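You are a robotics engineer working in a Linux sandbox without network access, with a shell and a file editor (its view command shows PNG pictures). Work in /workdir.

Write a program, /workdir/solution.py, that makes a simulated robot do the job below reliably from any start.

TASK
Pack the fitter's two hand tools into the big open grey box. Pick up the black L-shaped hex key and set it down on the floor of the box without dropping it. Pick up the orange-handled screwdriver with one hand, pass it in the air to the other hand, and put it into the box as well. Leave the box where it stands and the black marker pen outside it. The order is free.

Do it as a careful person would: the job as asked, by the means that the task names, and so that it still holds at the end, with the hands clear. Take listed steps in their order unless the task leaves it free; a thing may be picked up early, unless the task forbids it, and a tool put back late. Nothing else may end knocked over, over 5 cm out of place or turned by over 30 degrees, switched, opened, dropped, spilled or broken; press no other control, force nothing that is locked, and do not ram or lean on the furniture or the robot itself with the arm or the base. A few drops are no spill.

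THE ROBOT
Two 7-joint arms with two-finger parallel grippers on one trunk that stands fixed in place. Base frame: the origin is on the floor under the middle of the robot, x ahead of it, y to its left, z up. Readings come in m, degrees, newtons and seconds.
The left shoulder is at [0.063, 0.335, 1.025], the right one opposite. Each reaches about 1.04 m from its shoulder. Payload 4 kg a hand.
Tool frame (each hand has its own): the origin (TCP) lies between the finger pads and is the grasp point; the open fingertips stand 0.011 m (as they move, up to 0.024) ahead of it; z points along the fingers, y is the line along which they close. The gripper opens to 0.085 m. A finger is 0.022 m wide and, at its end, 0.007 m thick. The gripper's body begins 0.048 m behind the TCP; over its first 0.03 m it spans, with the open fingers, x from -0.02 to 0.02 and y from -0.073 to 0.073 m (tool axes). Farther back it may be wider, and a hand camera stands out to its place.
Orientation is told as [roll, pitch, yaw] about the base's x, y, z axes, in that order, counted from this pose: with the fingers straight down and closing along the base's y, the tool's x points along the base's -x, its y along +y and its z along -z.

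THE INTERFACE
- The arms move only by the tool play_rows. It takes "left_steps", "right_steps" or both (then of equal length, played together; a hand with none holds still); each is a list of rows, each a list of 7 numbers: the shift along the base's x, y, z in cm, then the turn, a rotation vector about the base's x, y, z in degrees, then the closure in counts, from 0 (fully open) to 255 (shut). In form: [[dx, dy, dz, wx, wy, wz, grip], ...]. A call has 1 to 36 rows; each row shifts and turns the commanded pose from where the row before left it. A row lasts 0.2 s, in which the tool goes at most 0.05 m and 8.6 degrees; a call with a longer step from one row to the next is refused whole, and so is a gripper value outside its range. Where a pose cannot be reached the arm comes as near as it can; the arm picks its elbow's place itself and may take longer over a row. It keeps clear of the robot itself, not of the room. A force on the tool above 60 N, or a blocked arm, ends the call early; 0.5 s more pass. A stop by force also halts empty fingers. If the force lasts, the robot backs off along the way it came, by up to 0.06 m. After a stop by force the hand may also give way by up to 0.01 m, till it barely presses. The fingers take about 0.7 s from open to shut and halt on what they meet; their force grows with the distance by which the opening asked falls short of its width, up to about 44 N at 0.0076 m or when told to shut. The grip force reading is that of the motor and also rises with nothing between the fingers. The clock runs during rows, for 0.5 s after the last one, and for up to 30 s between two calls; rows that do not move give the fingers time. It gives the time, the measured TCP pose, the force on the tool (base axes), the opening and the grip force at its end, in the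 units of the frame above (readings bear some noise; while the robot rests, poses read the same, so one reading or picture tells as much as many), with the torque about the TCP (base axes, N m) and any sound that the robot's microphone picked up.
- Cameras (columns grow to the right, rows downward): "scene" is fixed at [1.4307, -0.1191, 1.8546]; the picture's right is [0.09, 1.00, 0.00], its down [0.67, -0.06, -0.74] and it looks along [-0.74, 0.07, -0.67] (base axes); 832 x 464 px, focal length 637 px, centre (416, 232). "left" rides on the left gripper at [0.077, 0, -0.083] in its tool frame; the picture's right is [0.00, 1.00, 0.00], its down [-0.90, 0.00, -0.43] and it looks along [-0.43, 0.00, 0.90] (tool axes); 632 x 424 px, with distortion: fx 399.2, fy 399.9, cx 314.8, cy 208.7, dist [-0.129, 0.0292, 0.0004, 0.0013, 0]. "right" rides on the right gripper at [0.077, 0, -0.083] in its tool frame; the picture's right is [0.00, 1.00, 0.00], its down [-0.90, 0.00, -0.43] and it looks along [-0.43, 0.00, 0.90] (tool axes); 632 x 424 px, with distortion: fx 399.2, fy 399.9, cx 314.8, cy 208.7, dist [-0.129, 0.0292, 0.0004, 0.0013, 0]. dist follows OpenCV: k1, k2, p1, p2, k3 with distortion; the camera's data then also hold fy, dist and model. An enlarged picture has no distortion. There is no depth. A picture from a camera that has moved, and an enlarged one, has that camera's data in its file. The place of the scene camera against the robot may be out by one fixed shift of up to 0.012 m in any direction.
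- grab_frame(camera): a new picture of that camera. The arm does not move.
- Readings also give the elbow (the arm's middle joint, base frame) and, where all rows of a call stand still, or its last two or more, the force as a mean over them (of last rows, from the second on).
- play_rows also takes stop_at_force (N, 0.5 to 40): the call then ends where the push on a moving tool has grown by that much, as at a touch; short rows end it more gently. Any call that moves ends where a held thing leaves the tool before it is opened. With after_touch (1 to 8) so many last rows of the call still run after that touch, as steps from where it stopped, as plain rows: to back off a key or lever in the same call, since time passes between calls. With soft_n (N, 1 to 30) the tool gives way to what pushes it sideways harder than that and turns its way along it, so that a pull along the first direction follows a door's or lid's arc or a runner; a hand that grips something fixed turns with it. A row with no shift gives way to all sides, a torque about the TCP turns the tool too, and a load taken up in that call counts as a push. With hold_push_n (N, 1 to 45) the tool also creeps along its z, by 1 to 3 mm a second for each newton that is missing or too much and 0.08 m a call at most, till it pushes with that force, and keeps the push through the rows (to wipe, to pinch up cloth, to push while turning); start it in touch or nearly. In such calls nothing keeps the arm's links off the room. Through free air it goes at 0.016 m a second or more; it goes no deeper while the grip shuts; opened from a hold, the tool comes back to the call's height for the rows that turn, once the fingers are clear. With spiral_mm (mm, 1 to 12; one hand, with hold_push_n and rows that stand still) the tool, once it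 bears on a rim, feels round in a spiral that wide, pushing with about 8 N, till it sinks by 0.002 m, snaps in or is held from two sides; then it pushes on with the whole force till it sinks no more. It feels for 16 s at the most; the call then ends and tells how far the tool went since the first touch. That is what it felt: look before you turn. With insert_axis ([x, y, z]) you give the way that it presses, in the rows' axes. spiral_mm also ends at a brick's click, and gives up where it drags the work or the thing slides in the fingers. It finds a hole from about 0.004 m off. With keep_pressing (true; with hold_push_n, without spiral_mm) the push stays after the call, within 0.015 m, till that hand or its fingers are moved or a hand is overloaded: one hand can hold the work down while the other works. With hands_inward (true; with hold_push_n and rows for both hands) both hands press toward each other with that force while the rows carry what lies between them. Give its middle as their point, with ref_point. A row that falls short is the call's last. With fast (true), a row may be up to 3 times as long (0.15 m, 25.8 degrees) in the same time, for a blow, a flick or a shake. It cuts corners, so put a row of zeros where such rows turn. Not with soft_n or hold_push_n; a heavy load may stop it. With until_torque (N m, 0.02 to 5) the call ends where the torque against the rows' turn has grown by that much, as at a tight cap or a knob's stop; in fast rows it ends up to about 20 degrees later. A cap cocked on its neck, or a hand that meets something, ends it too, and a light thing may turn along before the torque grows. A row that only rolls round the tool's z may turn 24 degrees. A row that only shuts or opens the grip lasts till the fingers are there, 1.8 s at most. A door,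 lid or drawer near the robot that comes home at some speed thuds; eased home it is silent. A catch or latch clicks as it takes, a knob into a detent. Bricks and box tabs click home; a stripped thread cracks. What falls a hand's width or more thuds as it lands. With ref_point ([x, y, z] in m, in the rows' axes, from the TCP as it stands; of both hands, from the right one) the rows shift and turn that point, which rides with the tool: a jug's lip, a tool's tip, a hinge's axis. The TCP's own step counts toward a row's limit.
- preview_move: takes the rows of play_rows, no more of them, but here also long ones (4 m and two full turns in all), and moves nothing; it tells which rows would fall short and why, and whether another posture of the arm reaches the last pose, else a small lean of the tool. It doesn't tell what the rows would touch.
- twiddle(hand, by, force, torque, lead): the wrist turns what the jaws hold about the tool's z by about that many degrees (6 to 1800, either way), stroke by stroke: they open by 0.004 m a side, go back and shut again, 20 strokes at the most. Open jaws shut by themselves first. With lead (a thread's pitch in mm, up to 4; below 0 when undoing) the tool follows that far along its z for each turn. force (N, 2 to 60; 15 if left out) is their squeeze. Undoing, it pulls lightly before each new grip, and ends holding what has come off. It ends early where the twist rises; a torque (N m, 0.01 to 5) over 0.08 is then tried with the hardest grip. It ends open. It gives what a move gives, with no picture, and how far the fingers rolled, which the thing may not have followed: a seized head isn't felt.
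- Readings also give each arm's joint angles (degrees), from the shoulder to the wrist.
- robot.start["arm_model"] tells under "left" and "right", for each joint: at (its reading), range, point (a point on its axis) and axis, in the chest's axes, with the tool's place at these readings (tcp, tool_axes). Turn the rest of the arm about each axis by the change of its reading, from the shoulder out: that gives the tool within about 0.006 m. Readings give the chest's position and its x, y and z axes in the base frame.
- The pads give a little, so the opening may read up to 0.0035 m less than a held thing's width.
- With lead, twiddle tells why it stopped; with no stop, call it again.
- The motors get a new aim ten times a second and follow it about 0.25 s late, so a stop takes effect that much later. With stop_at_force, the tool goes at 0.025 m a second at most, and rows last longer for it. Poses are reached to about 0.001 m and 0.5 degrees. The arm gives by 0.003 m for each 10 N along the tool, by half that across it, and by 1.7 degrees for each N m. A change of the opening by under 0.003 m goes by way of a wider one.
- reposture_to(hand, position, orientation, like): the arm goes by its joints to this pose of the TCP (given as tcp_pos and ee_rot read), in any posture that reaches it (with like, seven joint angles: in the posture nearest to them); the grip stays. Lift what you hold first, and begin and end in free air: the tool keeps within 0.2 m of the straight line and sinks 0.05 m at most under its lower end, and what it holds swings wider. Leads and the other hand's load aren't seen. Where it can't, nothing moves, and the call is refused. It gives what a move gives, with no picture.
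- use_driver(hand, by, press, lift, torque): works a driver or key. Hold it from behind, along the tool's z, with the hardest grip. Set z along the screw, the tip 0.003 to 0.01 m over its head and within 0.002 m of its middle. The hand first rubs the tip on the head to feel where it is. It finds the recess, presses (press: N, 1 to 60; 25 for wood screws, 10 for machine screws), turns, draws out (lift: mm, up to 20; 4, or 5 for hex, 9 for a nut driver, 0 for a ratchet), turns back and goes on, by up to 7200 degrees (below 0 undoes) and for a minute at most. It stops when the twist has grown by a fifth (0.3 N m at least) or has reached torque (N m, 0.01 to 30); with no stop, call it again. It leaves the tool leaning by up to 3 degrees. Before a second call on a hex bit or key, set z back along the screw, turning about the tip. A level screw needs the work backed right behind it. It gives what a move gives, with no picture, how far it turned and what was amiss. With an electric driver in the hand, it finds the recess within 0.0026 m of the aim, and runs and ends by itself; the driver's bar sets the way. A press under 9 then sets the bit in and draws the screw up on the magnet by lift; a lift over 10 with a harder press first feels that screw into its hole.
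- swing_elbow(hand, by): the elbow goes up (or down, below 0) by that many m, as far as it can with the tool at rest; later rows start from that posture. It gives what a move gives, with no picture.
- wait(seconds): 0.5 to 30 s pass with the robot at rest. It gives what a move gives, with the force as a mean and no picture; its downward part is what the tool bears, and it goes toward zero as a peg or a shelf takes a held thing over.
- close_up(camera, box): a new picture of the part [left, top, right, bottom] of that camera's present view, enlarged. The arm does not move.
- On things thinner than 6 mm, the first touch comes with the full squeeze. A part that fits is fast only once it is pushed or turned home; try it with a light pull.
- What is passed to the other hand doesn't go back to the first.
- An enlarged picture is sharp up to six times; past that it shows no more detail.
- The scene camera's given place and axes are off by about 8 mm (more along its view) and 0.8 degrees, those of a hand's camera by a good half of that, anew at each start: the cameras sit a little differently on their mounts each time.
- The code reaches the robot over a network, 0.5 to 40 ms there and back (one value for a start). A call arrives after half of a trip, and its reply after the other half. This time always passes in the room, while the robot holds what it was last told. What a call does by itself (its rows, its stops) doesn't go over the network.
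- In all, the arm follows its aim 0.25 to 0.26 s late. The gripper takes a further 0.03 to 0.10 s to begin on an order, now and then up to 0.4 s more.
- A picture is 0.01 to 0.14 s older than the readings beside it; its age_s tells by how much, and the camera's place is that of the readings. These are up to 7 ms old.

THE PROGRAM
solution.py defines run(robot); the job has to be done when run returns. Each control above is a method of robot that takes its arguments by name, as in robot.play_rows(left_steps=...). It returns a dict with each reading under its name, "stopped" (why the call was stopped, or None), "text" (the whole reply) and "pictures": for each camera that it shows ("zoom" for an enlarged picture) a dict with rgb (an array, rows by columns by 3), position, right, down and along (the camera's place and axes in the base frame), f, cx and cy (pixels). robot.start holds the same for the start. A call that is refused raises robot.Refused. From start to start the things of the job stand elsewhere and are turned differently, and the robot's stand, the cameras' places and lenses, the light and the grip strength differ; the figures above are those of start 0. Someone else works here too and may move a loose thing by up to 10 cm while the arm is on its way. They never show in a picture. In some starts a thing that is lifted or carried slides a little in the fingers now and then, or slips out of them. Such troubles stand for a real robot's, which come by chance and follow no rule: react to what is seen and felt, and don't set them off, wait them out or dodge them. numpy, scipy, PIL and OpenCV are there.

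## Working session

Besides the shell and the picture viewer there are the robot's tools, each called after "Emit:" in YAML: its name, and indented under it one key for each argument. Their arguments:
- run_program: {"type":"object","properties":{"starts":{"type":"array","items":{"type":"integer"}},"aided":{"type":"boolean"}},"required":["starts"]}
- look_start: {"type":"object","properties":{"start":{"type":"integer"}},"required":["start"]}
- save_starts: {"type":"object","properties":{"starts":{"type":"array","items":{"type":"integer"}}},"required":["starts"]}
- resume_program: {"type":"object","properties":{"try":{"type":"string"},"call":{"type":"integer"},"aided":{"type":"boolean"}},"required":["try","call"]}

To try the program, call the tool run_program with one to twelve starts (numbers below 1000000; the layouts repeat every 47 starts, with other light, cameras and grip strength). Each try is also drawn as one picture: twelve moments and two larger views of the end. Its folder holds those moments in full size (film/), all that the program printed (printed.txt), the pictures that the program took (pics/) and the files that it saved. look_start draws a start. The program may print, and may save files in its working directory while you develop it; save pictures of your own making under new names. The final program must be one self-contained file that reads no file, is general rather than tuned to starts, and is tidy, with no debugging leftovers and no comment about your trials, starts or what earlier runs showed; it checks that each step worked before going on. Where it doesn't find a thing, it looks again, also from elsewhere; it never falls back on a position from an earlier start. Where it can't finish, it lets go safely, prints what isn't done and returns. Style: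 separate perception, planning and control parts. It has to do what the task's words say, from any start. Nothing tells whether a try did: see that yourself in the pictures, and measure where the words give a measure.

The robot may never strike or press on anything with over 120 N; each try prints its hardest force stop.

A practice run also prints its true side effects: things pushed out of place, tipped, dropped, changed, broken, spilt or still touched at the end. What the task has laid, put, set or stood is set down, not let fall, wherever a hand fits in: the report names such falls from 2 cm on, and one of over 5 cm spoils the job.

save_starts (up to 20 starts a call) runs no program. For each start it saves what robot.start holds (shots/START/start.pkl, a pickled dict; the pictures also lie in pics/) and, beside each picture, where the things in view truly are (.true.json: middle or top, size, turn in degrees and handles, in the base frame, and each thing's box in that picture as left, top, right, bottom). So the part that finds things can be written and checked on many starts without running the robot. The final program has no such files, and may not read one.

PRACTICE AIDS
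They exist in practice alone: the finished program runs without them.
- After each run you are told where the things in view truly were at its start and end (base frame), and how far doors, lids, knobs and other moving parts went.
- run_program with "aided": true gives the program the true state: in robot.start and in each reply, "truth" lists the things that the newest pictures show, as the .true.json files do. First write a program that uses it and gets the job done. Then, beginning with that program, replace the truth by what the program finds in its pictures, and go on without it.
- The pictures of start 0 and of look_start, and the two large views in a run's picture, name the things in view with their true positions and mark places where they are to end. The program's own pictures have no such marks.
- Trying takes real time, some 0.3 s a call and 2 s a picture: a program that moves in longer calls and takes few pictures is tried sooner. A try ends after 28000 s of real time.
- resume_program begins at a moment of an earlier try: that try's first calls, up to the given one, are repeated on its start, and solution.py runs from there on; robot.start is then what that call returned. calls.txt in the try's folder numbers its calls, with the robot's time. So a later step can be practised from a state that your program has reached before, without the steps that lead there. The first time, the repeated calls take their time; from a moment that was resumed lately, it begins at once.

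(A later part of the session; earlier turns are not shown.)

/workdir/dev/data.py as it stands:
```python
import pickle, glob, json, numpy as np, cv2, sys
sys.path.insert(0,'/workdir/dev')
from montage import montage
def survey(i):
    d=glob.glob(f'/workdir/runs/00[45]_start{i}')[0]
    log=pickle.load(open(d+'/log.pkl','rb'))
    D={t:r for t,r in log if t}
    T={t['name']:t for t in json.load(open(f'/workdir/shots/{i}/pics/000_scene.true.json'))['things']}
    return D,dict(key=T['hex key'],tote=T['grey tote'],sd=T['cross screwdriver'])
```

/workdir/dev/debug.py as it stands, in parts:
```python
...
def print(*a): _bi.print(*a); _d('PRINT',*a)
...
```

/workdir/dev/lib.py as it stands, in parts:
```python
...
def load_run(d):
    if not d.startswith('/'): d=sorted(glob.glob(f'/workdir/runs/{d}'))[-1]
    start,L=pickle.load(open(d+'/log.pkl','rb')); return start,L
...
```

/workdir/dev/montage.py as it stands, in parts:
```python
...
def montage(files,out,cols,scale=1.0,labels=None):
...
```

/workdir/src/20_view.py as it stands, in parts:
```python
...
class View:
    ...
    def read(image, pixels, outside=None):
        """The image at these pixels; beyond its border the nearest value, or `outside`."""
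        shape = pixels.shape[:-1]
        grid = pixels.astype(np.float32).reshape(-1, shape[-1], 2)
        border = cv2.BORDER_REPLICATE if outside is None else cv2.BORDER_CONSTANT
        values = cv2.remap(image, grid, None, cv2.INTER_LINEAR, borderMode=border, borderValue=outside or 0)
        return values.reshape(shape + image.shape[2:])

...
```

```bash
cd /workdir; python dev/sum.py '011_*'
```

```text
011_start10: [l0.74/l24/0.036|r1.38/l12/0.036]; pick K; still 0.75/0.8; put l c0.22 l24; [l4.62/l24/-0.016|r2.27/l0/-0.016]; pick S; still 0.78/1.0; held 0.81/15.3/-5.6; put l c1.26 l16
011_start2: [l0.72/l24/0.036|r2.24/l34/0.036]; pick K; still 0.63/1.4; put l c0.19 l24; [l8.77/l24/-0.069|r2.89/l0/-0.016]; pick S; still 0.78/1.6; held 0.79/13.7/-4.0; put l c1.44 l16
011_start4: [r0.13/l0/0.036]; pick K; still 0.65/1.7; put r c0.13 l0; !hex key slipped out of the right hand.; search K; !!#34 tstopped in row 4 (right hand): the held thing left the tool; the commanded pose is now the measured one; !A look was left out: the right arm didn't get where it was sent.; [l0.00/l0/0.036|r0.13/l0/0.036]; pick K; still 0.20/4.8; !hex key isn't between the fingers.; [l0.00/l0/0.036|r0.13/l0/0.036]; pick K; !hex key lies elsewhere than it seemed to.; [l1.27/l0/0.021|r1.35/l0/0.021]; pick K; still 0.48/1.0; put l c0.00 l0; [l4.79/l35/0.017|r1.33/l0/-0.016]; pick S; still 0.79/0.7; held 0.81/11.2/-3.3; put l c0.61 l0
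011_start5: [l0.70/l24/0.036|r4.29/l12/0.021]; pick K; still 0.77/0.7; put l c0.17 l24; [l8.00/l0/-0.016|r1.72/l0/-0.016]; pick S; still 0.79/0.7; held 0.76/10.6/-3.0; put l c1.11 l0
011_start6: [l0.80/l24/0.036|r0.74/l24/0.036]; pick K; still 0.64/0.7; put r c0.22 l24; [l2.44/l12/-0.016|r0.57/l0/-0.016]; pick S; still 0.78/0.8; held 0.80/14.0/-3.6; put l c0.30 l0
011_start7: [l0.20/l12/0.036|r0.22/l12/0.036]; pick K; !Setback: no clear way for the left arm.; [l0.20/l12/0.036|r0.22/l12/0.036]; pick K; !Setback: no clear way for the left arm.; [l0.20/l12/0.036|r0.22/l12/0.036]; pick K; !Setback: no clear way for the left arm.; [l0.20/l12/0.036|r0.22/l12/0.036]; pick K; !Setback: no clear way for the left arm.; [l0.49/l0/-0.016|r0.06/l0/-0.016]; pick S; still 0.80/0.5; held 0.82/9.7/-2.1; put l c0.06 l0; [l0.76/l12/0.036|r0.91/l12/0.036]; pick K; !Setback: no clear way for the left arm.; [l0.76/l12/0.036|r0.91/l12/0.036]; pick K; !Setback: no clear way for the left arm.; [l0.87/l12/0.036|r0.91/l12/0.036]; pick K; !Setback: no clear way for the left arm.; [l0.87/l12/0.036|r0.91/l12/0.036]; pick K; !Setback: no clear way for the left arm.; [l0.87/l12/0.036|r0.91/l12/0.036]; pick K; !Setback: no clear way for the left arm.; [l0.76/l12/0.036|r0.90/l12/0.036]; pick K; !Setback: no clear way for the left arm.; [l0.76/l12/0.036|r0.90/l12/0.036]; pick K; !Setback: no clear way for the left arm.; [l0.76/l12/0.036|r0.90/l12/0.036]; pick K; !Setback: no clear way for the left arm.; !Not done: the hex key isn't packed.
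011_start8: [l2.11/l34/0.036|r8.12/l0/0.036]; pick K; still 0.22/1.3; !hex key isn't between the fingers.; [l1.00/l24/0.036|r8.09/l0/0.036]; pick K; !hex key lies elsewhere than it seemed to.; [l2.11/l34/0.036|r8.00/l0/0.036]; pick K; still 0.69/1.8; put l c1.05 l34; [l8.36/l16/-0.016|r5.22/l0/-0.016]; pick S; still 0.79/0.6; held 0.81/11.1/-2.9; put l c0.98 l26
011_start9: [l2.13/l34/0.024|r1.66/l12/0.021]; pick K; still 0.53/0.6; !hex key isn't between the fingers.; [l1.94/l34/0.024|r1.64/l12/0.021]; pick K; still 0.55/1.3; !hex key isn't between the fingers.; [l1.95/l34/0.024|r1.64/l12/0.021]; pick K; still 0.54/0.5; !hex key isn't between the fingers.; [l2.03/l34/0.024|r1.73/l0/0.021]; pick K; still 0.57/1.2; put r c0.72 l20; [l4.00/l26/-0.016|r1.84/l0/-0.016]; pick S; still 0.78/0.8; held 0.75/11.1/-2.7; put l c0.73 l12
```

```bash
cd /workdir; grep -B8 -A22 "slipped" runs/011_start4/dbg.txt | cut -c1-210; python - <<'P'
exec(open('/workdir/dev/lib.py').read())
s,L=load_run('011_start4')
for n,(name,k,r,st) in enumerate(L,1):
    if 27<n<42: print(n,name,[ (t['centre'],t['yaw'],t['tilt']) for t in r['truth'] or [] if t['name']=='hex key'],r['right_grip_force'],r['right_finger_gap'])
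ims=[];lab=[]
for d in ('011_start4','011_start9','011_start2','011_start8'):
    s,L=load_run(d)
    for n,(name,k,r,st) in enumerate(L,1):
        if name=='grab_frame' and st[-1]=='pick' and r[k['camera']+'_finger_gap']<.022 and len([l for l in lab if d[4:] in l])<2+(d[-1]=='4'): ims.append(r['pictures'][k['camera']]['rgb'][...,::-1]); lab.append(f'{d[4:]} #{n}')
montage(ims,'dev/a.png',4,.55,lab)
P
```

```text
   #28 t79.8 play r n1 f p[ 0.6465 -0.412   0.824 ] gap 0.0059 F[0.8, 0.5, 2.6] q[-7 50  2 71 -2 59 95] 
   #29 t81.2 play r n4 f p[ 0.6467 -0.412   0.8314] gap 0.0059 F[0.0, 0.1, -0.2] q[-7 50  2 70 -2 60 95] 
   #30 t83.3 play r n8 f p[ 0.6462 -0.4118  0.9026] gap 0.0059 F[0.7, 0.5, 0.0] q[-7 45  2 65 -1 70 95] 
 way A(right c0.13 [0.5668 0.0266 0.8287] lean 0 q[ 35  47   0  37   0  96 -65])
 > put_down hex key
   #31 t89.5 play r n25 f p[0.5661 0.0275 1.0331] gap 0.0063 F[0.0, -0.1, -0.4] q[ 42  47  22  38 -16  97 -59] 
   #32 t97.9 play r n12 f5 p[0.5669 0.0266 0.8391] gap 0.0063 F[0.0, -0.3, -0.9] q[ 44  53  20  63 -17  66 -55] 
   #33 t101.2 play r n32 f3 p[0.569  0.0262 0.8323] gap 0.0 F[-0.2, 0.3, 5.1] q[ 44  54  20  63 -17  65 -55] stopped in row 14 (right hand): TOUCH;
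 PRINT Setback: the hex key slipped out of the right hand.
 > search hex key
   #34 t102.9 play r n26 f p[0.564  0.027  0.8488] gap 0.0 F[0.6, 0.9, 2.6] q[ 44  52  19  63 -17  67 -55] stopped in row 4 (right hand): the held thing left the tool; the commanded pose is now the measured one
   PRINT A look was left out: the right arm didn't get where it was sent.
   #35 t109.0 play r n25 f p[ 0.4185 -0.5026  1.115 ] gap 0.0 F[0.0, 0.4, 0.0] q[-1 12 32 82 -6 88  3] 
   #36 t110.1 play r n3 f p[ 0.4202 -0.4982  1.1199] gap 0.0 F[-0.4, -0.1, 0.4] q[ 0 12 32 81 -6 89  2] 
   #37 t114.1 play l n17 f p[0.5737 0.0624 1.1117] gap 0.0852 F[0.3, 0.1, -0.2] q[ 19  31   9  58 -29  86  79] 
   #38 grab_frame {'camera': 'left'}
   cal left 4 [ 0.0012 -0.0004 -0.0033  0.0003  0.0007  0.0009]
   SEEN hex key [1.0] S([0.5953 0.009  0.8065] yaw 149.4 z-1 sc 0.57) err mm [-0.3  0.1  0.5] true yaw -31.0 tilt 0
   SEEN hex key [1.0] S([0.5953 0.009  0.8065] yaw 149.4 z-1 sc 0.57) err mm [-0.3  0.1  0.5] true yaw -31.0 tilt 0
 > plan_picks hex key
 < plan_picks A(left c0.00 [0.5643 0.0273 0.8284] lean 0 q[31 43  0 64  0 73  0]) (0.036, 0, 0) A(right c0.13 [0.5643 0.0273 0.8284] lean 0 q[ 35  48   0  55   0  77 -66]) (0.036, 0, 0) 1.1s 
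 > pick hex key
   #39 t118.8 play l n13 f p[0.5627 0.0281 0.9283] gap 0.0852 F[-0.3, 0.0, 0.0] q[ 44  44  27  66 -20  74  12] 
   #40 grab_frame {'camera': 'left'}
   cal left 5 [ 0.0011 -0.0004 -0.0033  0.0002  0.0012  0.0006]
   SEEN hex key [1.0] S([0.5948 0.0094 0.8065] yaw 149.0 z-1 sc 0.57) err mm [-0.6  0.7  0.5] true yaw -31.0 tilt 0
   #41 t121.0 play l n1 f p[0.5631 0.0279 0.9287] gap 0.0196 F[0.0, 0.3, 0.8] q[ 44  44  27  66 -20  74  12] 
   #42 t122.2 play l n3 f p[0.5645 0.0276 0.9285] gap 0.0196 F[0.4, 0.8, 0.1] q[ 44  45  27  65 -19  75  12] 
   #43 t126.4 play l n7 f5 p[0.5639 0.0293 0.8349] gap 0.0196 F[0.6, 0.0, -0.5] q[ 43  50  24  72 -21  62  15] 
   #44 t129.1 play l n11 f3 p[0.5633 0.0259 0.8281] gap 0.0196 F[0.3, -0.1, 1.1] q[ 43  50  24  72 -21  61  14] stopped in row 11 (left hand): TOUCH; 
   #45 t130.6 play l n5 f p[0.5633 0.027  0.8283] gap 0.0196 F[0.2, 0.4, 2.9] q[ 43  50  24  72 -21  61  14] 
28 play_rows [([0.631, -0.421, 0.802], 85.0, 0)] 41.1 0.0059
29 play_rows [([0.631, -0.422, 0.81], 85.0, 0)] 42.0 0.0059
30 play_rows [([0.63, -0.421, 0.881], 85.0, 0)] 41.5 0.0059
31 play_rows [([0.564, 0.046, 1.011], -30.0, 0)] 41.2 0.0063
32 play_rows [([0.565, 0.045, 0.817], -30.0, 1)] 41.5 0.0063
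33 play_rows [([0.567, 0.046, 0.806], -31.0, 0)] 32.8 0.0
34 play_rows [([0.565, 0.045, 0.806], -31.0, 0)] 34.5 0.0
35 play_rows [([0.565, 0.045, 0.806], -31.0, 0)] 34.9 0.0
36 play_rows [([0.565, 0.045, 0.806], -31.0, 0)] 34.8 0.0
37 play_rows [([0.565, 0.045, 0.806], -31.0, 0)] 35.0 0.0
38 grab_frame [([0.565, 0.045, 0.806], -31.0, 0)] 35.0 0.0
39 play_rows [([0.565, 0.045, 0.806], -31.0, 0)] 35.1 0.0
40 grab_frame [([0.565, 0.045, 0.806], -31.0, 0)] 35.1 0.0
41 play_rows [([0.565, 0.045, 0.806], -31.0, 0)] 34.6 0.0
```

View /workdir/dev/a.png

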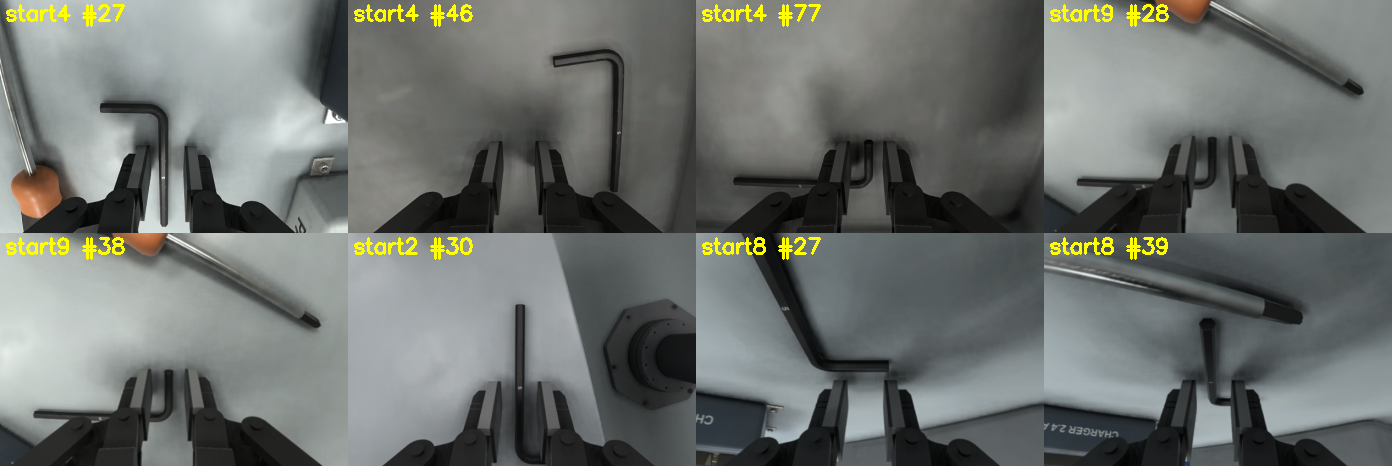

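```bash
cd /workdir; ls; wc -l src/*.py; cat src/00_head.py src/10_shapes.py src/12_tools.py
```

```text
build.sh
dev
pics
runs
shots
solution.py
src
start0
   16 src/00_head.py
  181 src/10_shapes.py
   35 src/12_tools.py
  168 src/20_view.py
  365 src/22_find.py
   62 src/24_map.py
  273 src/30_plan.py
  219 src/32_grasp.py
  120 src/40_control.py
  432 src/50_task.py
 1871 total
"""Packs the hex key and the screwdriver into the grey box with a two-armed robot.

Parts: shapes and small geometry helpers, perception, planning, control, and the job itself.
Lengths are in metres and angles in radians unless a name or comment says otherwise.
"""
from dataclasses import dataclass, field
from functools import lru_cache, partial
from itertools import product
from typing import Callable

import cv2
import numpy as np
from scipy import ndimage, optimize
from scipy.spatial import cKDTree
from scipy.spatial.transform import Rotation

# =====================================================================================
# Shapes and geometry
# =====================================================================================

HANDS = ("left", "right")
UP = np.array([0.0, 0.0, 1.0])
TOOL_DOWN = np.diag([-1.0, 1.0, -1.0])  # tool axes at roll = pitch = yaw = 0

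BENCH_Z = 0.800                          # the bench top; each pick feels for it anew
CLUTTER_HEIGHT = 0.104                   # the tallest of the instruments near the tools
OVERHANG = 0.028                         # how far their handles may stick out

BOX_HEIGHT = 0.180
BOX_FLOOR_Z = BENCH_Z + 0.004
BOX_RIM_Z = BENCH_Z + BOX_HEIGHT
BOX_RIM_OUT = np.array([0.200, 0.150])   # half sizes
BOX_RIM_IN = np.array([0.187, 0.138])
BOX_FLOOR = np.array([0.182, 0.132])
BOX_CORNERS = np.array([(x, y, z) for x in np.linspace(-1, 1, 5) for y in np.linspace(-1, 1, 5)
                        for z in (0, 0.5, 1)]) * (*(BOX_RIM_OUT - 0.002), BOX_HEIGHT)

# The key's frame: the origin is where its two arms' middle lines meet, the long arm runs along
# x and the short one along y. A key that lies on its other side has its z pointing down.
KEY_LONG, KEY_SHORT, KEY_RADIUS = 0.0922, 0.0335, 0.0025

# The screwdriver's frame: the origin is where the shaft leaves the handle; x points to the tip.
DRIVER_PROFILE = np.array([  # (x, radius)
    (-0.1030, 0.0030), (-0.1015, 0.0085), (-0.0975, 0.0132), (-0.0925, 0.0156), (-0.0865, 0.0162),
    (-0.0680, 0.0163), (-0.0490, 0.0162), (-0.0380, 0.0149), (-0.0245, 0.0121), (-0.0160, 0.0121),
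    (-0.0080, 0.0128), (-0.0030, 0.0112), (0.0000, 0.0070), (0.0005, 0.0030), (0.1010, 0.0030)])
DRIVER_DARK = (-0.0865, -0.0245)         # the black grip between the two orange ends
DRIVER_RADIUS = 0.0155

FULL_GAP = 0.085
CAMERA_IN_TOOL = np.array([0.077, 0.0, -0.083])
CAMERA_AXES_IN_TOOL = np.array([[0, 1, 0], [-0.9026, 0, -0.4305], [-0.4305, 0, 0.9026]]).T


def other_hand(hand):
    return HANDS[1 - HANDS.index(hand)]


def unit(v):
    v = np.asarray(v, float)
    return v / np.linalg.norm(v, axis=-1, keepdims=True)


def turn(rotvec):
    return Rotation.from_rotvec(rotvec).as_matrix()


def heading(angle):
    return np.stack([np.cos(angle), np.sin(angle), np.zeros_like(angle)], axis=-1)


def rotate(R, v):
    return (R @ np.asarray(v)[..., None])[..., 0]


def combinations(*choices):
    """Every combination of the choices, as one array for each."""
    return [axis.ravel() for axis in np.meshgrid(*choices, indexing="ij")]


@dataclass(frozen=True, eq=False)
class Pose:
    """A frame, or a stack of them: the origin p and the axes, the columns of R."""
    p: np.ndarray
    R: np.ndarray

    @staticmethod
    def flat(x, y, z, yaw):
        return Pose(np.stack(np.broadcast_arrays(x, y, z), axis=-1), turn(np.multiply.outer(yaw, UP)))

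    @staticmethod
    def turned(axis, angle):
        return Pose(np.zeros(np.shape(angle) + (3,)), turn(np.multiply.outer(angle, axis)))

    @property
    def yaw(self):
        return np.arctan2(self.R[..., 1, 0], self.R[..., 0, 0])

    def __getitem__(self, index):
        return Pose(self.p[index], self.R[index])

    def __matmul__(self, other):
        return Pose(self.p + rotate(self.R, other.p), self.R @ other.R)

    def inverse(self):
        back = np.swapaxes(self.R, -1, -2)
        return Pose(-rotate(back, self.p), back)

    def out(self, points):
        return points @ np.swapaxes(self.R, -1, -2) + (self.p if self.p.ndim == 1 else self.p[:, None])

    def into(self, points):
        return (points - self.p) @ self.R

    def shifted(self, by):
        p = self.p + by
        return Pose(p, np.broadcast_to(self.R, p.shape + (3,)))

    def nudged(self, delta):
        """Moved by a shift and a rotation vector in its own axes."""
        return self @ Pose(np.asarray(delta[:3]), turn(delta[3:]))

    def way_to(self, other):
        """The shift and the rotation vector, in the outer axes, that lead to the other pose."""
        return other.p - self.p, Rotation.from_matrix(other.R @ self.inverse().R).as_rotvec()


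def box_distance(box, points, half):
    """The level distance of points from a rectangle of this half size round the box; below 0 inside."""
    beyond = np.abs(box.into(points)[..., :2]) - half
    return np.linalg.norm(np.maximum(beyond, 0), axis=-1) + np.minimum(beyond.max(axis=-1), 0)


def tip_reach(gap):
    """How far the fingertips stand ahead of the TCP; the fingers swing on parallel links."""
    return np.sqrt(0.058 ** 2 - (gap / 2 - 0.0045) ** 2) - 0.0333


def hand_blocks(gap):
    """The gripper as boxes (low corner, high corner) in the tool frame; the pads come first."""
    half, tip = gap / 2, tip_reach(gap)
    knuckle = np.array([np.interp(gap, [0, 0.042, 0.085], v)
                        for v in ([0.056, 0.0615, 0.0635], [-0.064, -0.076, -0.089])])
    finger = [((-0.011, half, tip - 0.038), (0.011, half + 0.007, tip)),
              ((-0.007, half, tip - 0.045), (0.007, half + 0.014, tip - 0.006))]
    for start, end, width in (((half + 0.027, tip - 0.051), knuckle, 0.013),
                              ((half + 0.009, tip - 0.045), (0.013, -0.078), 0.018),
                              (knuckle, (0.035, -0.085), 0.008)):
        for y, z in np.linspace(start, end, 6):
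            finger.append(((-width, y - 0.006, z - 0.006), (width, y + 0.006, z + 0.006)))
    blocks = []
    for low, high in finger:
        blocks += [(low, high), ((low[0], -high[1], low[2]), (high[0], -low[1], high[2]))]
    blocks += [((-0.018, -0.025, -0.065), (0.018, 0.025, -0.048)),    # palm
               ((-0.020, -0.043, -0.103), (0.020, 0.043, -0.065)),
               ((-0.054, -0.017, -0.123), (-0.032, 0.017, -0.084)),   # box on the gripper's back
               ((0.037, -0.008, -0.128), (0.065, 0.008, -0.105)),     # camera bracket
               ((0.064, -0.022, -0.119), (0.098, 0.022, -0.084)),     # camera
               ((0.030, -0.046, -0.169), (0.077, 0.046, -0.137))]     # housing on the wrist
    return np.array(blocks)


def block_corners(block):
    return np.array(list(product(*np.transpose(block))))




def spheres_along(start, end, radius, step=0.005):
    """Rows (x, y, z, radius) that fill a rod."""
    points = np.linspace(start, end, 2 + int(np.linalg.norm(np.subtract(end, start)) / step))
    return np.c_[points, np.full(len(points), radius)]


def placed(pose, spheres):
    points = pose.out(spheres[:, :3])
    return np.concatenate([points, np.broadcast_to(spheres[:, 3:], points[..., :1].shape)], axis=-1)


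@lru_cache
def hand_spheres(gap):
    """The hand in its tool frame: points on the edges of its blocks, and spheres for the wrist."""
    points = []
    for low, high in hand_blocks(gap):
        lattice = np.transpose(combinations(*(np.linspace(a, b, 2 + int((b - a) / 0.015)) for a, b in zip(low, high))))
        points.append(lattice[np.sum((lattice == low) | (lattice == high), axis=1) >= 2])
    points = np.concatenate(points)
    points = points[np.sort(np.unique(np.round(points / 0.004), axis=0, return_index=True)[1])]
    return np.r_[np.pad(points, ((0, 0), (0, 1))),
                 spheres_along((0, 0, -0.115), (0, 0, -0.25), 0.038, 0.012),
                 spheres_along((0, 0, -0.28), (0, 0, -0.31), 0.05, 0.02)]


KEY_SPHERES = np.r_[spheres_along((0, 0, 0), (KEY_LONG - KEY_RADIUS, 0, 0), KEY_RADIUS),
                    spheres_along((0, 0, 0), (0, KEY_SHORT - KEY_RADIUS, 0), KEY_RADIUS)]
DRIVER_SPHERES = np.array([(x, 0, 0, min(np.interp(x, *DRIVER_PROFILE.T), 0.103 + x, max(0.002 - x, 0.003)))
                           for x in np.arange(-0.092, 0.1, 0.005)])

@dataclass(frozen=True)
class Spot:
    """A place where the fingers can take a tool: a point on a rod, in the tool's own frame."""
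    point: tuple
    rod: tuple      # the rod's direction
    width: float
    opening: float  # the fingers' gap on the way there
    cost: float


@dataclass(frozen=True, eq=False)
class Shape:
    name: str
    spheres: np.ndarray
    middle: np.ndarray  # about its centre of mass
    height: float       # of its axis when it lies
    spots: tuple
    rolls: tuple        # degrees by which a hand that picks it up may lean about the rod

    def apart(self, one, other):
        """How far any part of the tool moves from one pose to the other."""
        return np.linalg.norm(one.out(self.spheres[:, :3]) - other.out(self.spheres[:, :3]), axis=1).max()


KEY = Shape("hex key", KEY_SPHERES, np.array([0.034, 0.004, 0]), KEY_RADIUS,
            tuple(Spot((x, 0, 0), (1, 0, 0), 0.005, 0.020, cost)
                  for x, cost in ((0.036, 0), (0.024, 0.3), (0.052, 0.3), (0.068, 0.8), (0.083, 1.4), (0.012, 1.6)))
            + tuple(Spot((0, y, 0), (0, 1, 0), 0.005, 0.020, cost)
                    for y, cost in ((0.021, 1.0), (0.027, 1.5), (0.013, 1.5))), (0,))
DRIVER = Shape("screwdriver", DRIVER_SPHERES, np.array([-0.036, 0, 0]), DRIVER_RADIUS,
               (Spot((-0.016, 0, 0), (1, 0, 0), 0.025, 0.044, 0),
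                Spot((-0.069, 0, 0), (1, 0, 0), 0.032, 0.052, 0.2),
                Spot((0.017, 0, 0), (1, 0, 0), 0.006, 0.024, 1.2),
                Spot((0.045, 0, 0), (1, 0, 0), 0.006, 0.024, 2.4)), (0, -10, 10, -20, 20, -32, 32))
```

```bash
cd /workdir; cat src/50_task.py
```

```text
# =====================================================================================
# The job
# =====================================================================================

SURVEY_DISTANCE = 0.42
BENCH_SURVEY = ((0.52, 0.10), (0.48, -0.10), (0.48, -0.40), (0.72, -0.40), (0.72, -0.12), (0.58, -0.25))
BENCH_FRINGE = ((0.55, -0.62), (0.55, 0.42), (0.92, -0.15), (0.92, -0.45))
BOX_SURVEY = ((0.72, 0.18), (0.92, 0.18), (0.58, 0.15), (0.75, 0.38), (0.75, -0.05))
SURE = 0.2           # the support at which a sighting needs no further look
MOST_SETBACKS = 12   # with one tool, before it is given up
MOST_STEPS = 70


@dataclass(eq=False)
class Tool:
    """One of the two tools, and what is known of it."""
    shape: Shape
    find: Callable
    lying: Pose = None      # where it was seen to lie, as long as that is believed
    guess: Pose = None      # where to look for it first
    doubted: list = field(default_factory=list)  # places where a close look didn't find it
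    holder: str = None
    grip: Grip = None
    receiver: str = None    # the hand that it was passed to
    set_down: bool = False  # whether it was last let go of on the floor of the box
    setbacks: int = 0       # in all
    failures: int = 0       # since a hand last took it or set it down

    @property
    def needs_passing(self):
        return self.shape is DRIVER and self.receiver is None

    def believe(self, sightings, least=0.0, doubting=True):
        """Takes the likeliest of the sightings for the tool's place. Returns whether there is one."""
        seen = best_of([likeliest(self.shape, sightings, self.guess, self.doubted if doubting else ())], least)
        self.lying = seen and seen.pose
        self.guess = self.lying or self.guess
        return seen is not None

    def taken(self, hand, grip):
        self.holder, self.grip, self.lying, self.set_down, self.failures = hand, grip, None, False, 0

    def left(self, guess):
        self.holder, self.grip, self.lying, self.guess = None, None, None, guess


class Job:
    def __init__(self, robot):
        self.controls = Controls(robot)
        self.arms = {hand: Arm(robot.start, hand) for hand in HANDS}
        self.tools = [Tool(KEY, find_key), Tool(DRIVER, find_driver)]
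        self.bench, self.box = BenchMap(), None
        self.box_known = self.bench_known = self.inspected = False

    # ------------------------------------------------------------ what is where

    def held_by(self, hand):
        return next((tool for tool in self.tools if tool.holder == hand), None)

    def packed(self, tool):
        return tool.set_down and tool.lying is not None and ground_under(self.box, tool.lying.p) == BOX_FLOOR_Z

    def body(self, hand):
        tool = self.held_by(hand)
        return tool.grip.body if tool else hand_spheres(round(self.controls.gap(hand), 2))

    def lying_spheres(self, but=None):
        return [placed(tool.lying, tool.shape.spheres) for tool in self.tools if tool.lying and tool is not but]

    def room(self, but=None):
        """The bench, the box and the tools that lie about."""
        return Room(self.bench, self.box, self.lying_spheres(but))

    def room_for(self, hand):
        """The same with the other arm, as it stands."""
        other = other_hand(hand)
        return self.room().including(placed(self.controls.pose(other), self.body(other)),
                                     self.arms[other].links(self.controls.posture(other)[None])[0])

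    def check_hold(self, hand):
        """Raises a setback if the hand has lost the tool that it should hold."""
        tool = self.held_by(hand)
        if tool and self.controls.gap(hand) < 0.0015:
            tool.left(laid_flat(self.box, self.controls.pose(hand) @ tool.grip.pose, tool.shape))
            raise Setback(f"the {tool.shape.name} slipped out of the {hand} hand")

    # ------------------------------------------------------------ moving about

    def travel(self, hand, posture):
        """Goes through free air to a posture."""
        arm, controls, tool = self.arms[hand], self.controls, self.held_by(hand)
        load = tool.grip.pose.out(tool.shape.middle) if tool else None
        poses = plan_route(arm, self.room_for(hand), controls.posture(hand), posture, self.body(hand), load)
        stopped = controls.play(hand, poses)
        self.check_hold(hand)
        if not stopped and np.abs(controls.posture(hand) - posture).max() > 0.35:
            controls.raise_elbow(hand, arm.forward(posture[None])[1][0, 3, 2])
            self.check_hold(hand)
        if not stopped and controls.miss(hand, poses[-1]) > 0.005:
            controls.straight(hand, poses[-1])
            self.check_hold(hand)
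        if controls.miss(hand, poses[-1]) > 0.01:
            raise Setback(f"the {hand} arm didn't get where it was sent")

    def rest(self, hand):
        arm, poses = self.arms[hand], resting_poses(self.arms[hand])
        if np.linalg.norm(self.controls.pose(hand).p - poses.p[0]) > 0.02:
            now, costs = self.controls.posture(hand), np.zeros(len(poses.p))
            self.travel(hand, plan_pose(arm, self.room_for(hand), now, poses, costs, self.body(hand)))

    def look_here(self, hand):
        """Takes a picture; an empty hand first opens out of its camera's way, if it has room."""
        posture, wide = self.controls.posture(hand)[None], hand_spheres(FULL_GAP)
        if not self.held_by(hand) and self.room_for(hand).clearance(self.arms[hand], posture, wide)[0] > 0.008:
            self.controls.set_gap(hand, FULL_GAP)
        return self.controls.look(hand)

    def look_at(self, target, distance=SURVEY_DISTANCE, spin=np.pi):
        """Looks down at a point with the nearer hand."""
        hand = "left" if target[1] > -0.02 else "right"
        self.rest(other_hand(hand))
        body = self.body(hand) if self.held_by(hand) else hand_spheres(FULL_GAP)
        now = self.controls.posture(hand)
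        self.travel(hand, plan_look(self.arms[hand], self.room_for(hand), now, target, distance, body, spin))
        return self.look_here(hand)

    def looks(self, places, z=BENCH_Z, spin=np.pi):
        """Yields a view of each place that a camera can be brought over."""
        for place in places:
            try:
                yield self.look_at(np.r_[place[:2], z], spin=spin)
            except Setback as setback:
                print(f"A look was left out: {setback}.")

    # ------------------------------------------------------------ looking for things

    def locate_box(self):
        """Finds the box roughly with the scene camera, then exactly from above."""
        rough = find_box(self.controls.look("scene"))
        places = [box.p for box in (self.box, rough and rough.pose) if box] + list(BOX_SURVEY)
        found = []
        while places and not best_of(found, 0.85):
            place = places.pop(0)
            for view in self.looks([place], BOX_RIM_Z - 0.03):
                found.append(best_of([find_box(view, np.array(place))], 0.7))
                if found[-1] and sum(map(bool, found)) < 3:
                    places.insert(0, found[-1].pose.p)
        if not any(found):
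            raise Setback("the box wasn't found", weight=MOST_SETBACKS)
        self.box, self.box_known = best_of(found).pose, True

    def survey(self):
        """Looks over the bench from several places; finds the tools and what stands round them."""
        views = list(self.looks(BENCH_SURVEY))
        for tool in self.tools:
            if not self.packed(tool):
                tool.believe([tool.find(view, self.box) for view in views], SURE)
        self.bench = BenchMap()
        self.bench.add(views, self.box, self.lying_spheres())
        self.bench_known = True

    def search(self, tool):
        """Looks for a tool where it should be, then in the box and all over the bench."""
        first = [tool.guess.out(tool.shape.middle)] if tool.guess else []
        rounds = ((first, np.pi, tool.guess), (first, np.pi / 2, tool.guess),
                  ([self.box.p, *BENCH_SURVEY], np.pi, None), (BENCH_FRINGE, np.pi, None))
        views, sightings = [], []
        for places, spin, expected in rounds:
            for view in self.looks(places, spin=spin):
                views.append(view)
                sightings.append(tool.find(view, self.box, expected))
                if tool.believe(sightings, SURE):
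                    break
            if tool.lying:
                break
        if not tool.believe(sightings):
            raise Setback(f"the {tool.shape.name} wasn't found", weight=MOST_SETBACKS // 2)
        if ground_under(self.box, tool.lying.p) == BENCH_Z:
            self.bench.add(views, self.box, self.lying_spheres())

    def inspect(self):
        """Looks into the box; a tool that isn't seen there has to be searched for."""
        for view in self.looks([self.box.p]):
            for tool in filter(self.packed, self.tools):
                tool.believe([tool.find(view, self.box, tool.guess)], SURE)
        self.inspected = True

    # ------------------------------------------------------------ picking up

    def plan_picks(self, tool):
        """Each hand's best way to take the tool, judged also by what has to follow it."""
        room, known = self.room(but=tool), {}

        def packing_cost(hand, grip):
            kind = hand, grip.spot.rod, tuple(np.round(grip.pose.R[2], 1))
            if kind not in known:
                plan = plan_packing(self.arms[hand], room, grip)
                known[kind] = min(plan.cost if plan else np.inf, 8)
            return known[kind]

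        def then(hand, grip):
            if tool.needs_passing:
                return packing_cost(other_hand(hand), taking_grips(grip)[0][1])
            return packing_cost(hand, grip) + 20 * (tool.receiver == other_hand(hand))

        return [plan_pick(arm, room, tool.shape, tool.lying, then) for arm in self.arms.values()]

    def come_down_on(self, tool, way, gap):
        """Looks at the tool from an approach's entry, then feels down to its goal, corrected by that look.

        Returns the corrected approach.
        """
        controls, hand, shape, planned_for = self.controls, way.hand, tool.shape, tool.lying
        self.rest(other_hand(hand))
        if controls.gap(hand) > gap and self.room().clearance(self.arms[hand], way.posture[None], self.body(hand))[0] < 0.01:
            controls.set_gap(hand, gap)
        self.travel(hand, way.posture)
        if not tool.believe([tool.find(self.look_here(hand), self.box, planned_for)], SURE / 2, doubting=False):
            tool.doubted.append(planned_for)
            raise Setback(f"the {shape.name} isn't where it was")
        way = way.moved(tool.lying @ planned_for.inverse())
        if shape.apart(tool.lying, planned_for) > SAME_PLACE:
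            raise Setback(f"the {shape.name} lies elsewhere than it seemed to")
        if self.room(but=tool).gaps(placed(way.goal, hand_spheres(gap))).min() < LEAST_ROOM - 0.001:
            raise Setback(f"the {shape.name} lies closer to other things than it seemed to")

        controls.set_gap(hand, gap)
        controls.straight(hand, way.entry)
        if controls.come_to(hand, way.short_of_goal(0.008)):
            controls.feel_down(hand, way.goal, 0.004)
        if controls.pose(hand).p[2] - way.goal.p[2] > 0.003:
            controls.straight(hand, way.entry)
            raise Setback(f"the {hand} hand met something on its way to the {shape.name}")
        return way

    def fetch(self, tool):
        """Picks the tool up or, where the fingers can't get round it, first slides it into the open."""
        plans, act = self.plan_picks(tool), self.pick
        if not any(plans):
            room, act = self.room(but=tool), self.slide
            plans = [plan_slide(arm, room, tool.shape, tool.lying) for arm in self.arms.values()]
        if not any(plans):
            tool.doubted.append(tool.lying)
            tool.lying = None
            raise Setback(f"no way for the fingers to get at the {tool.shape.name}")
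        act(tool, *min(filter(None, plans), key=lambda plan: plan[0].cost))

    def slide(self, tool, way, shift):
        controls, hand = self.controls, way.hand
        way = self.come_down_on(tool, way, 0)
        controls.bear_down(hand, 6)
        controls.straight(hand, controls.pose(hand).shifted(shift), 0.005, stop_at_force=12)
        done = (controls.pose(hand).p - way.goal.p) * (1, 1, 0)
        controls.straight(hand, way.entry.shifted(done), 0.012)
        tool.left(tool.lying.shifted(done))

    def pick(self, tool, way, spot):
        controls, hand, shape = self.controls, way.hand, tool.shape
        way = self.come_down_on(tool, way, spot.opening)
        if shape is KEY:
            controls.bear_down(hand, 1.5)  # the thin key escapes from under fingertips that don't touch the ground
        if not still_there(controls.look(hand), shape, tool.lying) and tool.failures < 3:
            controls.straight(hand, way.entry)
            raise Setback(f"the {shape.name} isn't between the fingers")
        if not controls.shut_on(hand, spot.width):
            controls.set_gap(hand, spot.opening)
            controls.straight(hand, way.entry)
            tool.doubted.append(tool.lying)
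            raise Setback(f"the {hand} hand missed the {shape.name}")
        tool.taken(hand, grip_from(shape, spot, way.goal, tool.lying))
        if tool.receiver != hand:
            tool.receiver = None

        lift = plan_lift(self.arms[hand], self.room(), controls.pose(hand), tool.grip)
        start = controls.pose(hand).shifted(0.008 * UP)
        for goal, step in ((start, 0.005), (start.shifted(lift), 0.012)):
            controls.straight(hand, goal, step)
            self.check_hold(hand)

    # ------------------------------------------------------------ passing on

    def plan_pass(self, tool):
        """The grip for the second hand, with which it can pack the tool, and where the hands meet."""
        giver, taker = self.arms[tool.holder], self.arms[other_hand(tool.holder)]
        grips, room, now, plans = taking_grips(tool.grip), self.room(), self.controls.posture(tool.holder), {}

        def cost(i):
            packing = plan_packing(taker, room, grips[i][1])
            plans[i] = packing and plan_meeting(giver, taker, room, now, tool.grip, grips[i][1])
            return grips[i][0] + max(packing.cost - 0.5, 0) + max(plans[i][0].cost - 1.5, 0) if plans[i] else np.inf

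        best, _ = cheapest([own for own, _ in grips], cost, 24)
        return None if best is None else (grips[best][1], *plans[best])

    def pass_on(self, tool, grip, giving, taking):
        controls, planned_for = self.controls, tool.grip.pose
        giver, taker = giving.hand, taking.hand
        self.rest(taker)
        self.travel(giver, self.arms[giver].solve(giving.goal[None])[0][0])
        controls.set_gap(taker, FULL_GAP)
        self.travel(taker, taking.posture)

        views, hand = [controls.look(giver), controls.look(taker)], controls.pose(giver)
        self.check_hold(giver)
        seen = find_held_driver(views, hand, hand @ planned_for)
        if seen is None:
            raise Setback(f"the screwdriver isn't seen in the {giver} hand")
        tool.grip = Grip(DRIVER, tool.grip.spot, hand.inverse() @ seen.pose)
        if DRIVER.apart(tool.grip.pose, planned_for) > 0.02:
            raise Setback(f"the screwdriver has slid in the {giver} hand")
        taking = taking.moved(seen.pose @ (giving.goal @ planned_for).inverse())

        controls.set_gap(taker, grip.spot.opening)
        controls.straight(taker, taking.entry)
        if not (controls.come_to(taker, taking.goal) and controls.shut_on(taker, grip.spot.width)):
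            controls.set_gap(taker, grip.spot.opening)
            controls.straight(taker, taking.entry)
            self.check_hold(giver)
            raise Setback(f"the {taker} hand didn't get hold of the screwdriver")
        controls.set_gap(giver, controls.gap(giver) + 0.02)
        tool.taken(taker, grip)
        tool.receiver = taker
        controls.straight(giver, giving.entry, 0.012)
        self.check_hold(taker)

    # ------------------------------------------------------------ putting down

    def carry_on(self, tool):
        """Passes a held tool on or packs it; where that can't be done, it goes onto the bench for a new grip."""
        if tool.failures < 4 and tool.needs_passing:
            plan = self.plan_pass(tool)
            if plan:
                return self.pass_on(tool, *plan)
        elif tool.failures < 4:
            way = plan_packing(self.arms[tool.holder], self.room(), tool.grip)
            if way:
                self.put_down(tool, way)
                tool.set_down, self.inspected = True, False
                return
        tool.setbacks += 2
        self.set_aside(tool)

    def set_aside(self, tool):
        other = self.arms[other_hand(tool.holder)]
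        way = plan_relay(self.arms[tool.holder], other, self.room(), tool.grip)
        if way is None:
            raise Setback(f"no place to set the {tool.shape.name} down")
        self.put_down(tool, way)

    def put_down(self, tool, way):
        """Lowers the tool till it is felt to rest on the ground, lets go, draws back and looks at it."""
        controls, hand = self.controls, way.hand

        def height():
            self.check_hold(hand)
            return controls.pose(hand).p[2] - way.goal.p[2]

        self.rest(other_hand(hand))
        self.travel(hand, way.posture)
        touched = controls.straight(hand, way.short_of_goal(0.01), stop_at_force=5)
        if height() < 0.02 and not touched:
            touched = controls.feel_down(hand, way.goal, 0.025)
        if 0.004 < height() < 0.06:
            controls.straight(hand, way.goal, 0.002, stop_at_force=8)  # a tool that hangs askew is levelled
        if height() > 0.02 or not touched:
            controls.straight(hand, way.entry)
            self.check_hold(hand)
            self.box_known = False
            raise Setback(f"the {tool.shape.name} didn't come down where the ground should be")

        pose = controls.pose(hand)
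        if abs(pose.R[2, 1]) > 0.1:
            controls.straight(hand, pose.shifted(0.007 * abs(pose.R[2, 1]) * UP), 0.002)
        controls.set_gap(hand, controls.gap(hand) + 0.014)
        tool.left(laid_flat(self.box, pose @ tool.grip.pose, tool.shape))
        controls.straight(hand, controls.pose(hand).shifted(-0.012 * pose.R[:, 2]), 0.005)
        controls.straight(hand, way.entry, 0.015)
        tool.believe([tool.find(self.look_here(hand), self.box, tool.guess)], SURE)

    # ------------------------------------------------------------ the whole job

    def next_tool(self):
        """The tool to work on: one in a hand, else the one that has given the least trouble."""
        open_tools = [tool for tool in self.tools if tool.holder or not self.packed(tool) and tool.setbacks < MOST_SETBACKS]
        return min(open_tools, key=lambda tool: (tool.holder is None, not tool.set_down, tool.failures // 4), default=None)

    def advance(self, tool):
        """Does the next step."""
        if not self.box_known:
            self.locate_box()
        elif tool is None:
            self.inspect()
        elif tool.holder:
            self.carry_on(tool)
        elif not self.bench_known:
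            self.survey()
        elif tool.lying is None:
            self.search(tool)
        else:
            self.fetch(tool)

    def work(self):
        for _ in range(MOST_STEPS):
            tool = self.next_tool()
            if tool is None and (self.inspected or not self.box_known):
                return
            try:
                self.advance(tool)
            except Setback as setback:
                print(f"Setback: {setback}.")
                if tool:
                    tool.setbacks += setback.weight
                    tool.failures += 1
                    if tool.holder is None and tool.failures % 3 == 0:
                        self.box_known = self.bench_known = False

    def finish(self):
        """Sets down what is still held, takes the hands out of the way and tells how things stand."""
        steps = [partial(self.set_aside, tool) for tool in self.tools if tool.holder]
        for step in steps + [partial(self.rest, hand) for hand in HANDS * 2]:
            try:
                step()
            except Setback as setback:
                print(f"Setback: {setback}.")
        for tool in self.tools:
            print(f"The {tool.shape.name} is packed." if self.packed(tool) else f"Not done: the {tool.shape.name} isn't packed.")


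def run(robot):
    job = Job(robot)
    job.work()
    job.finish()
```

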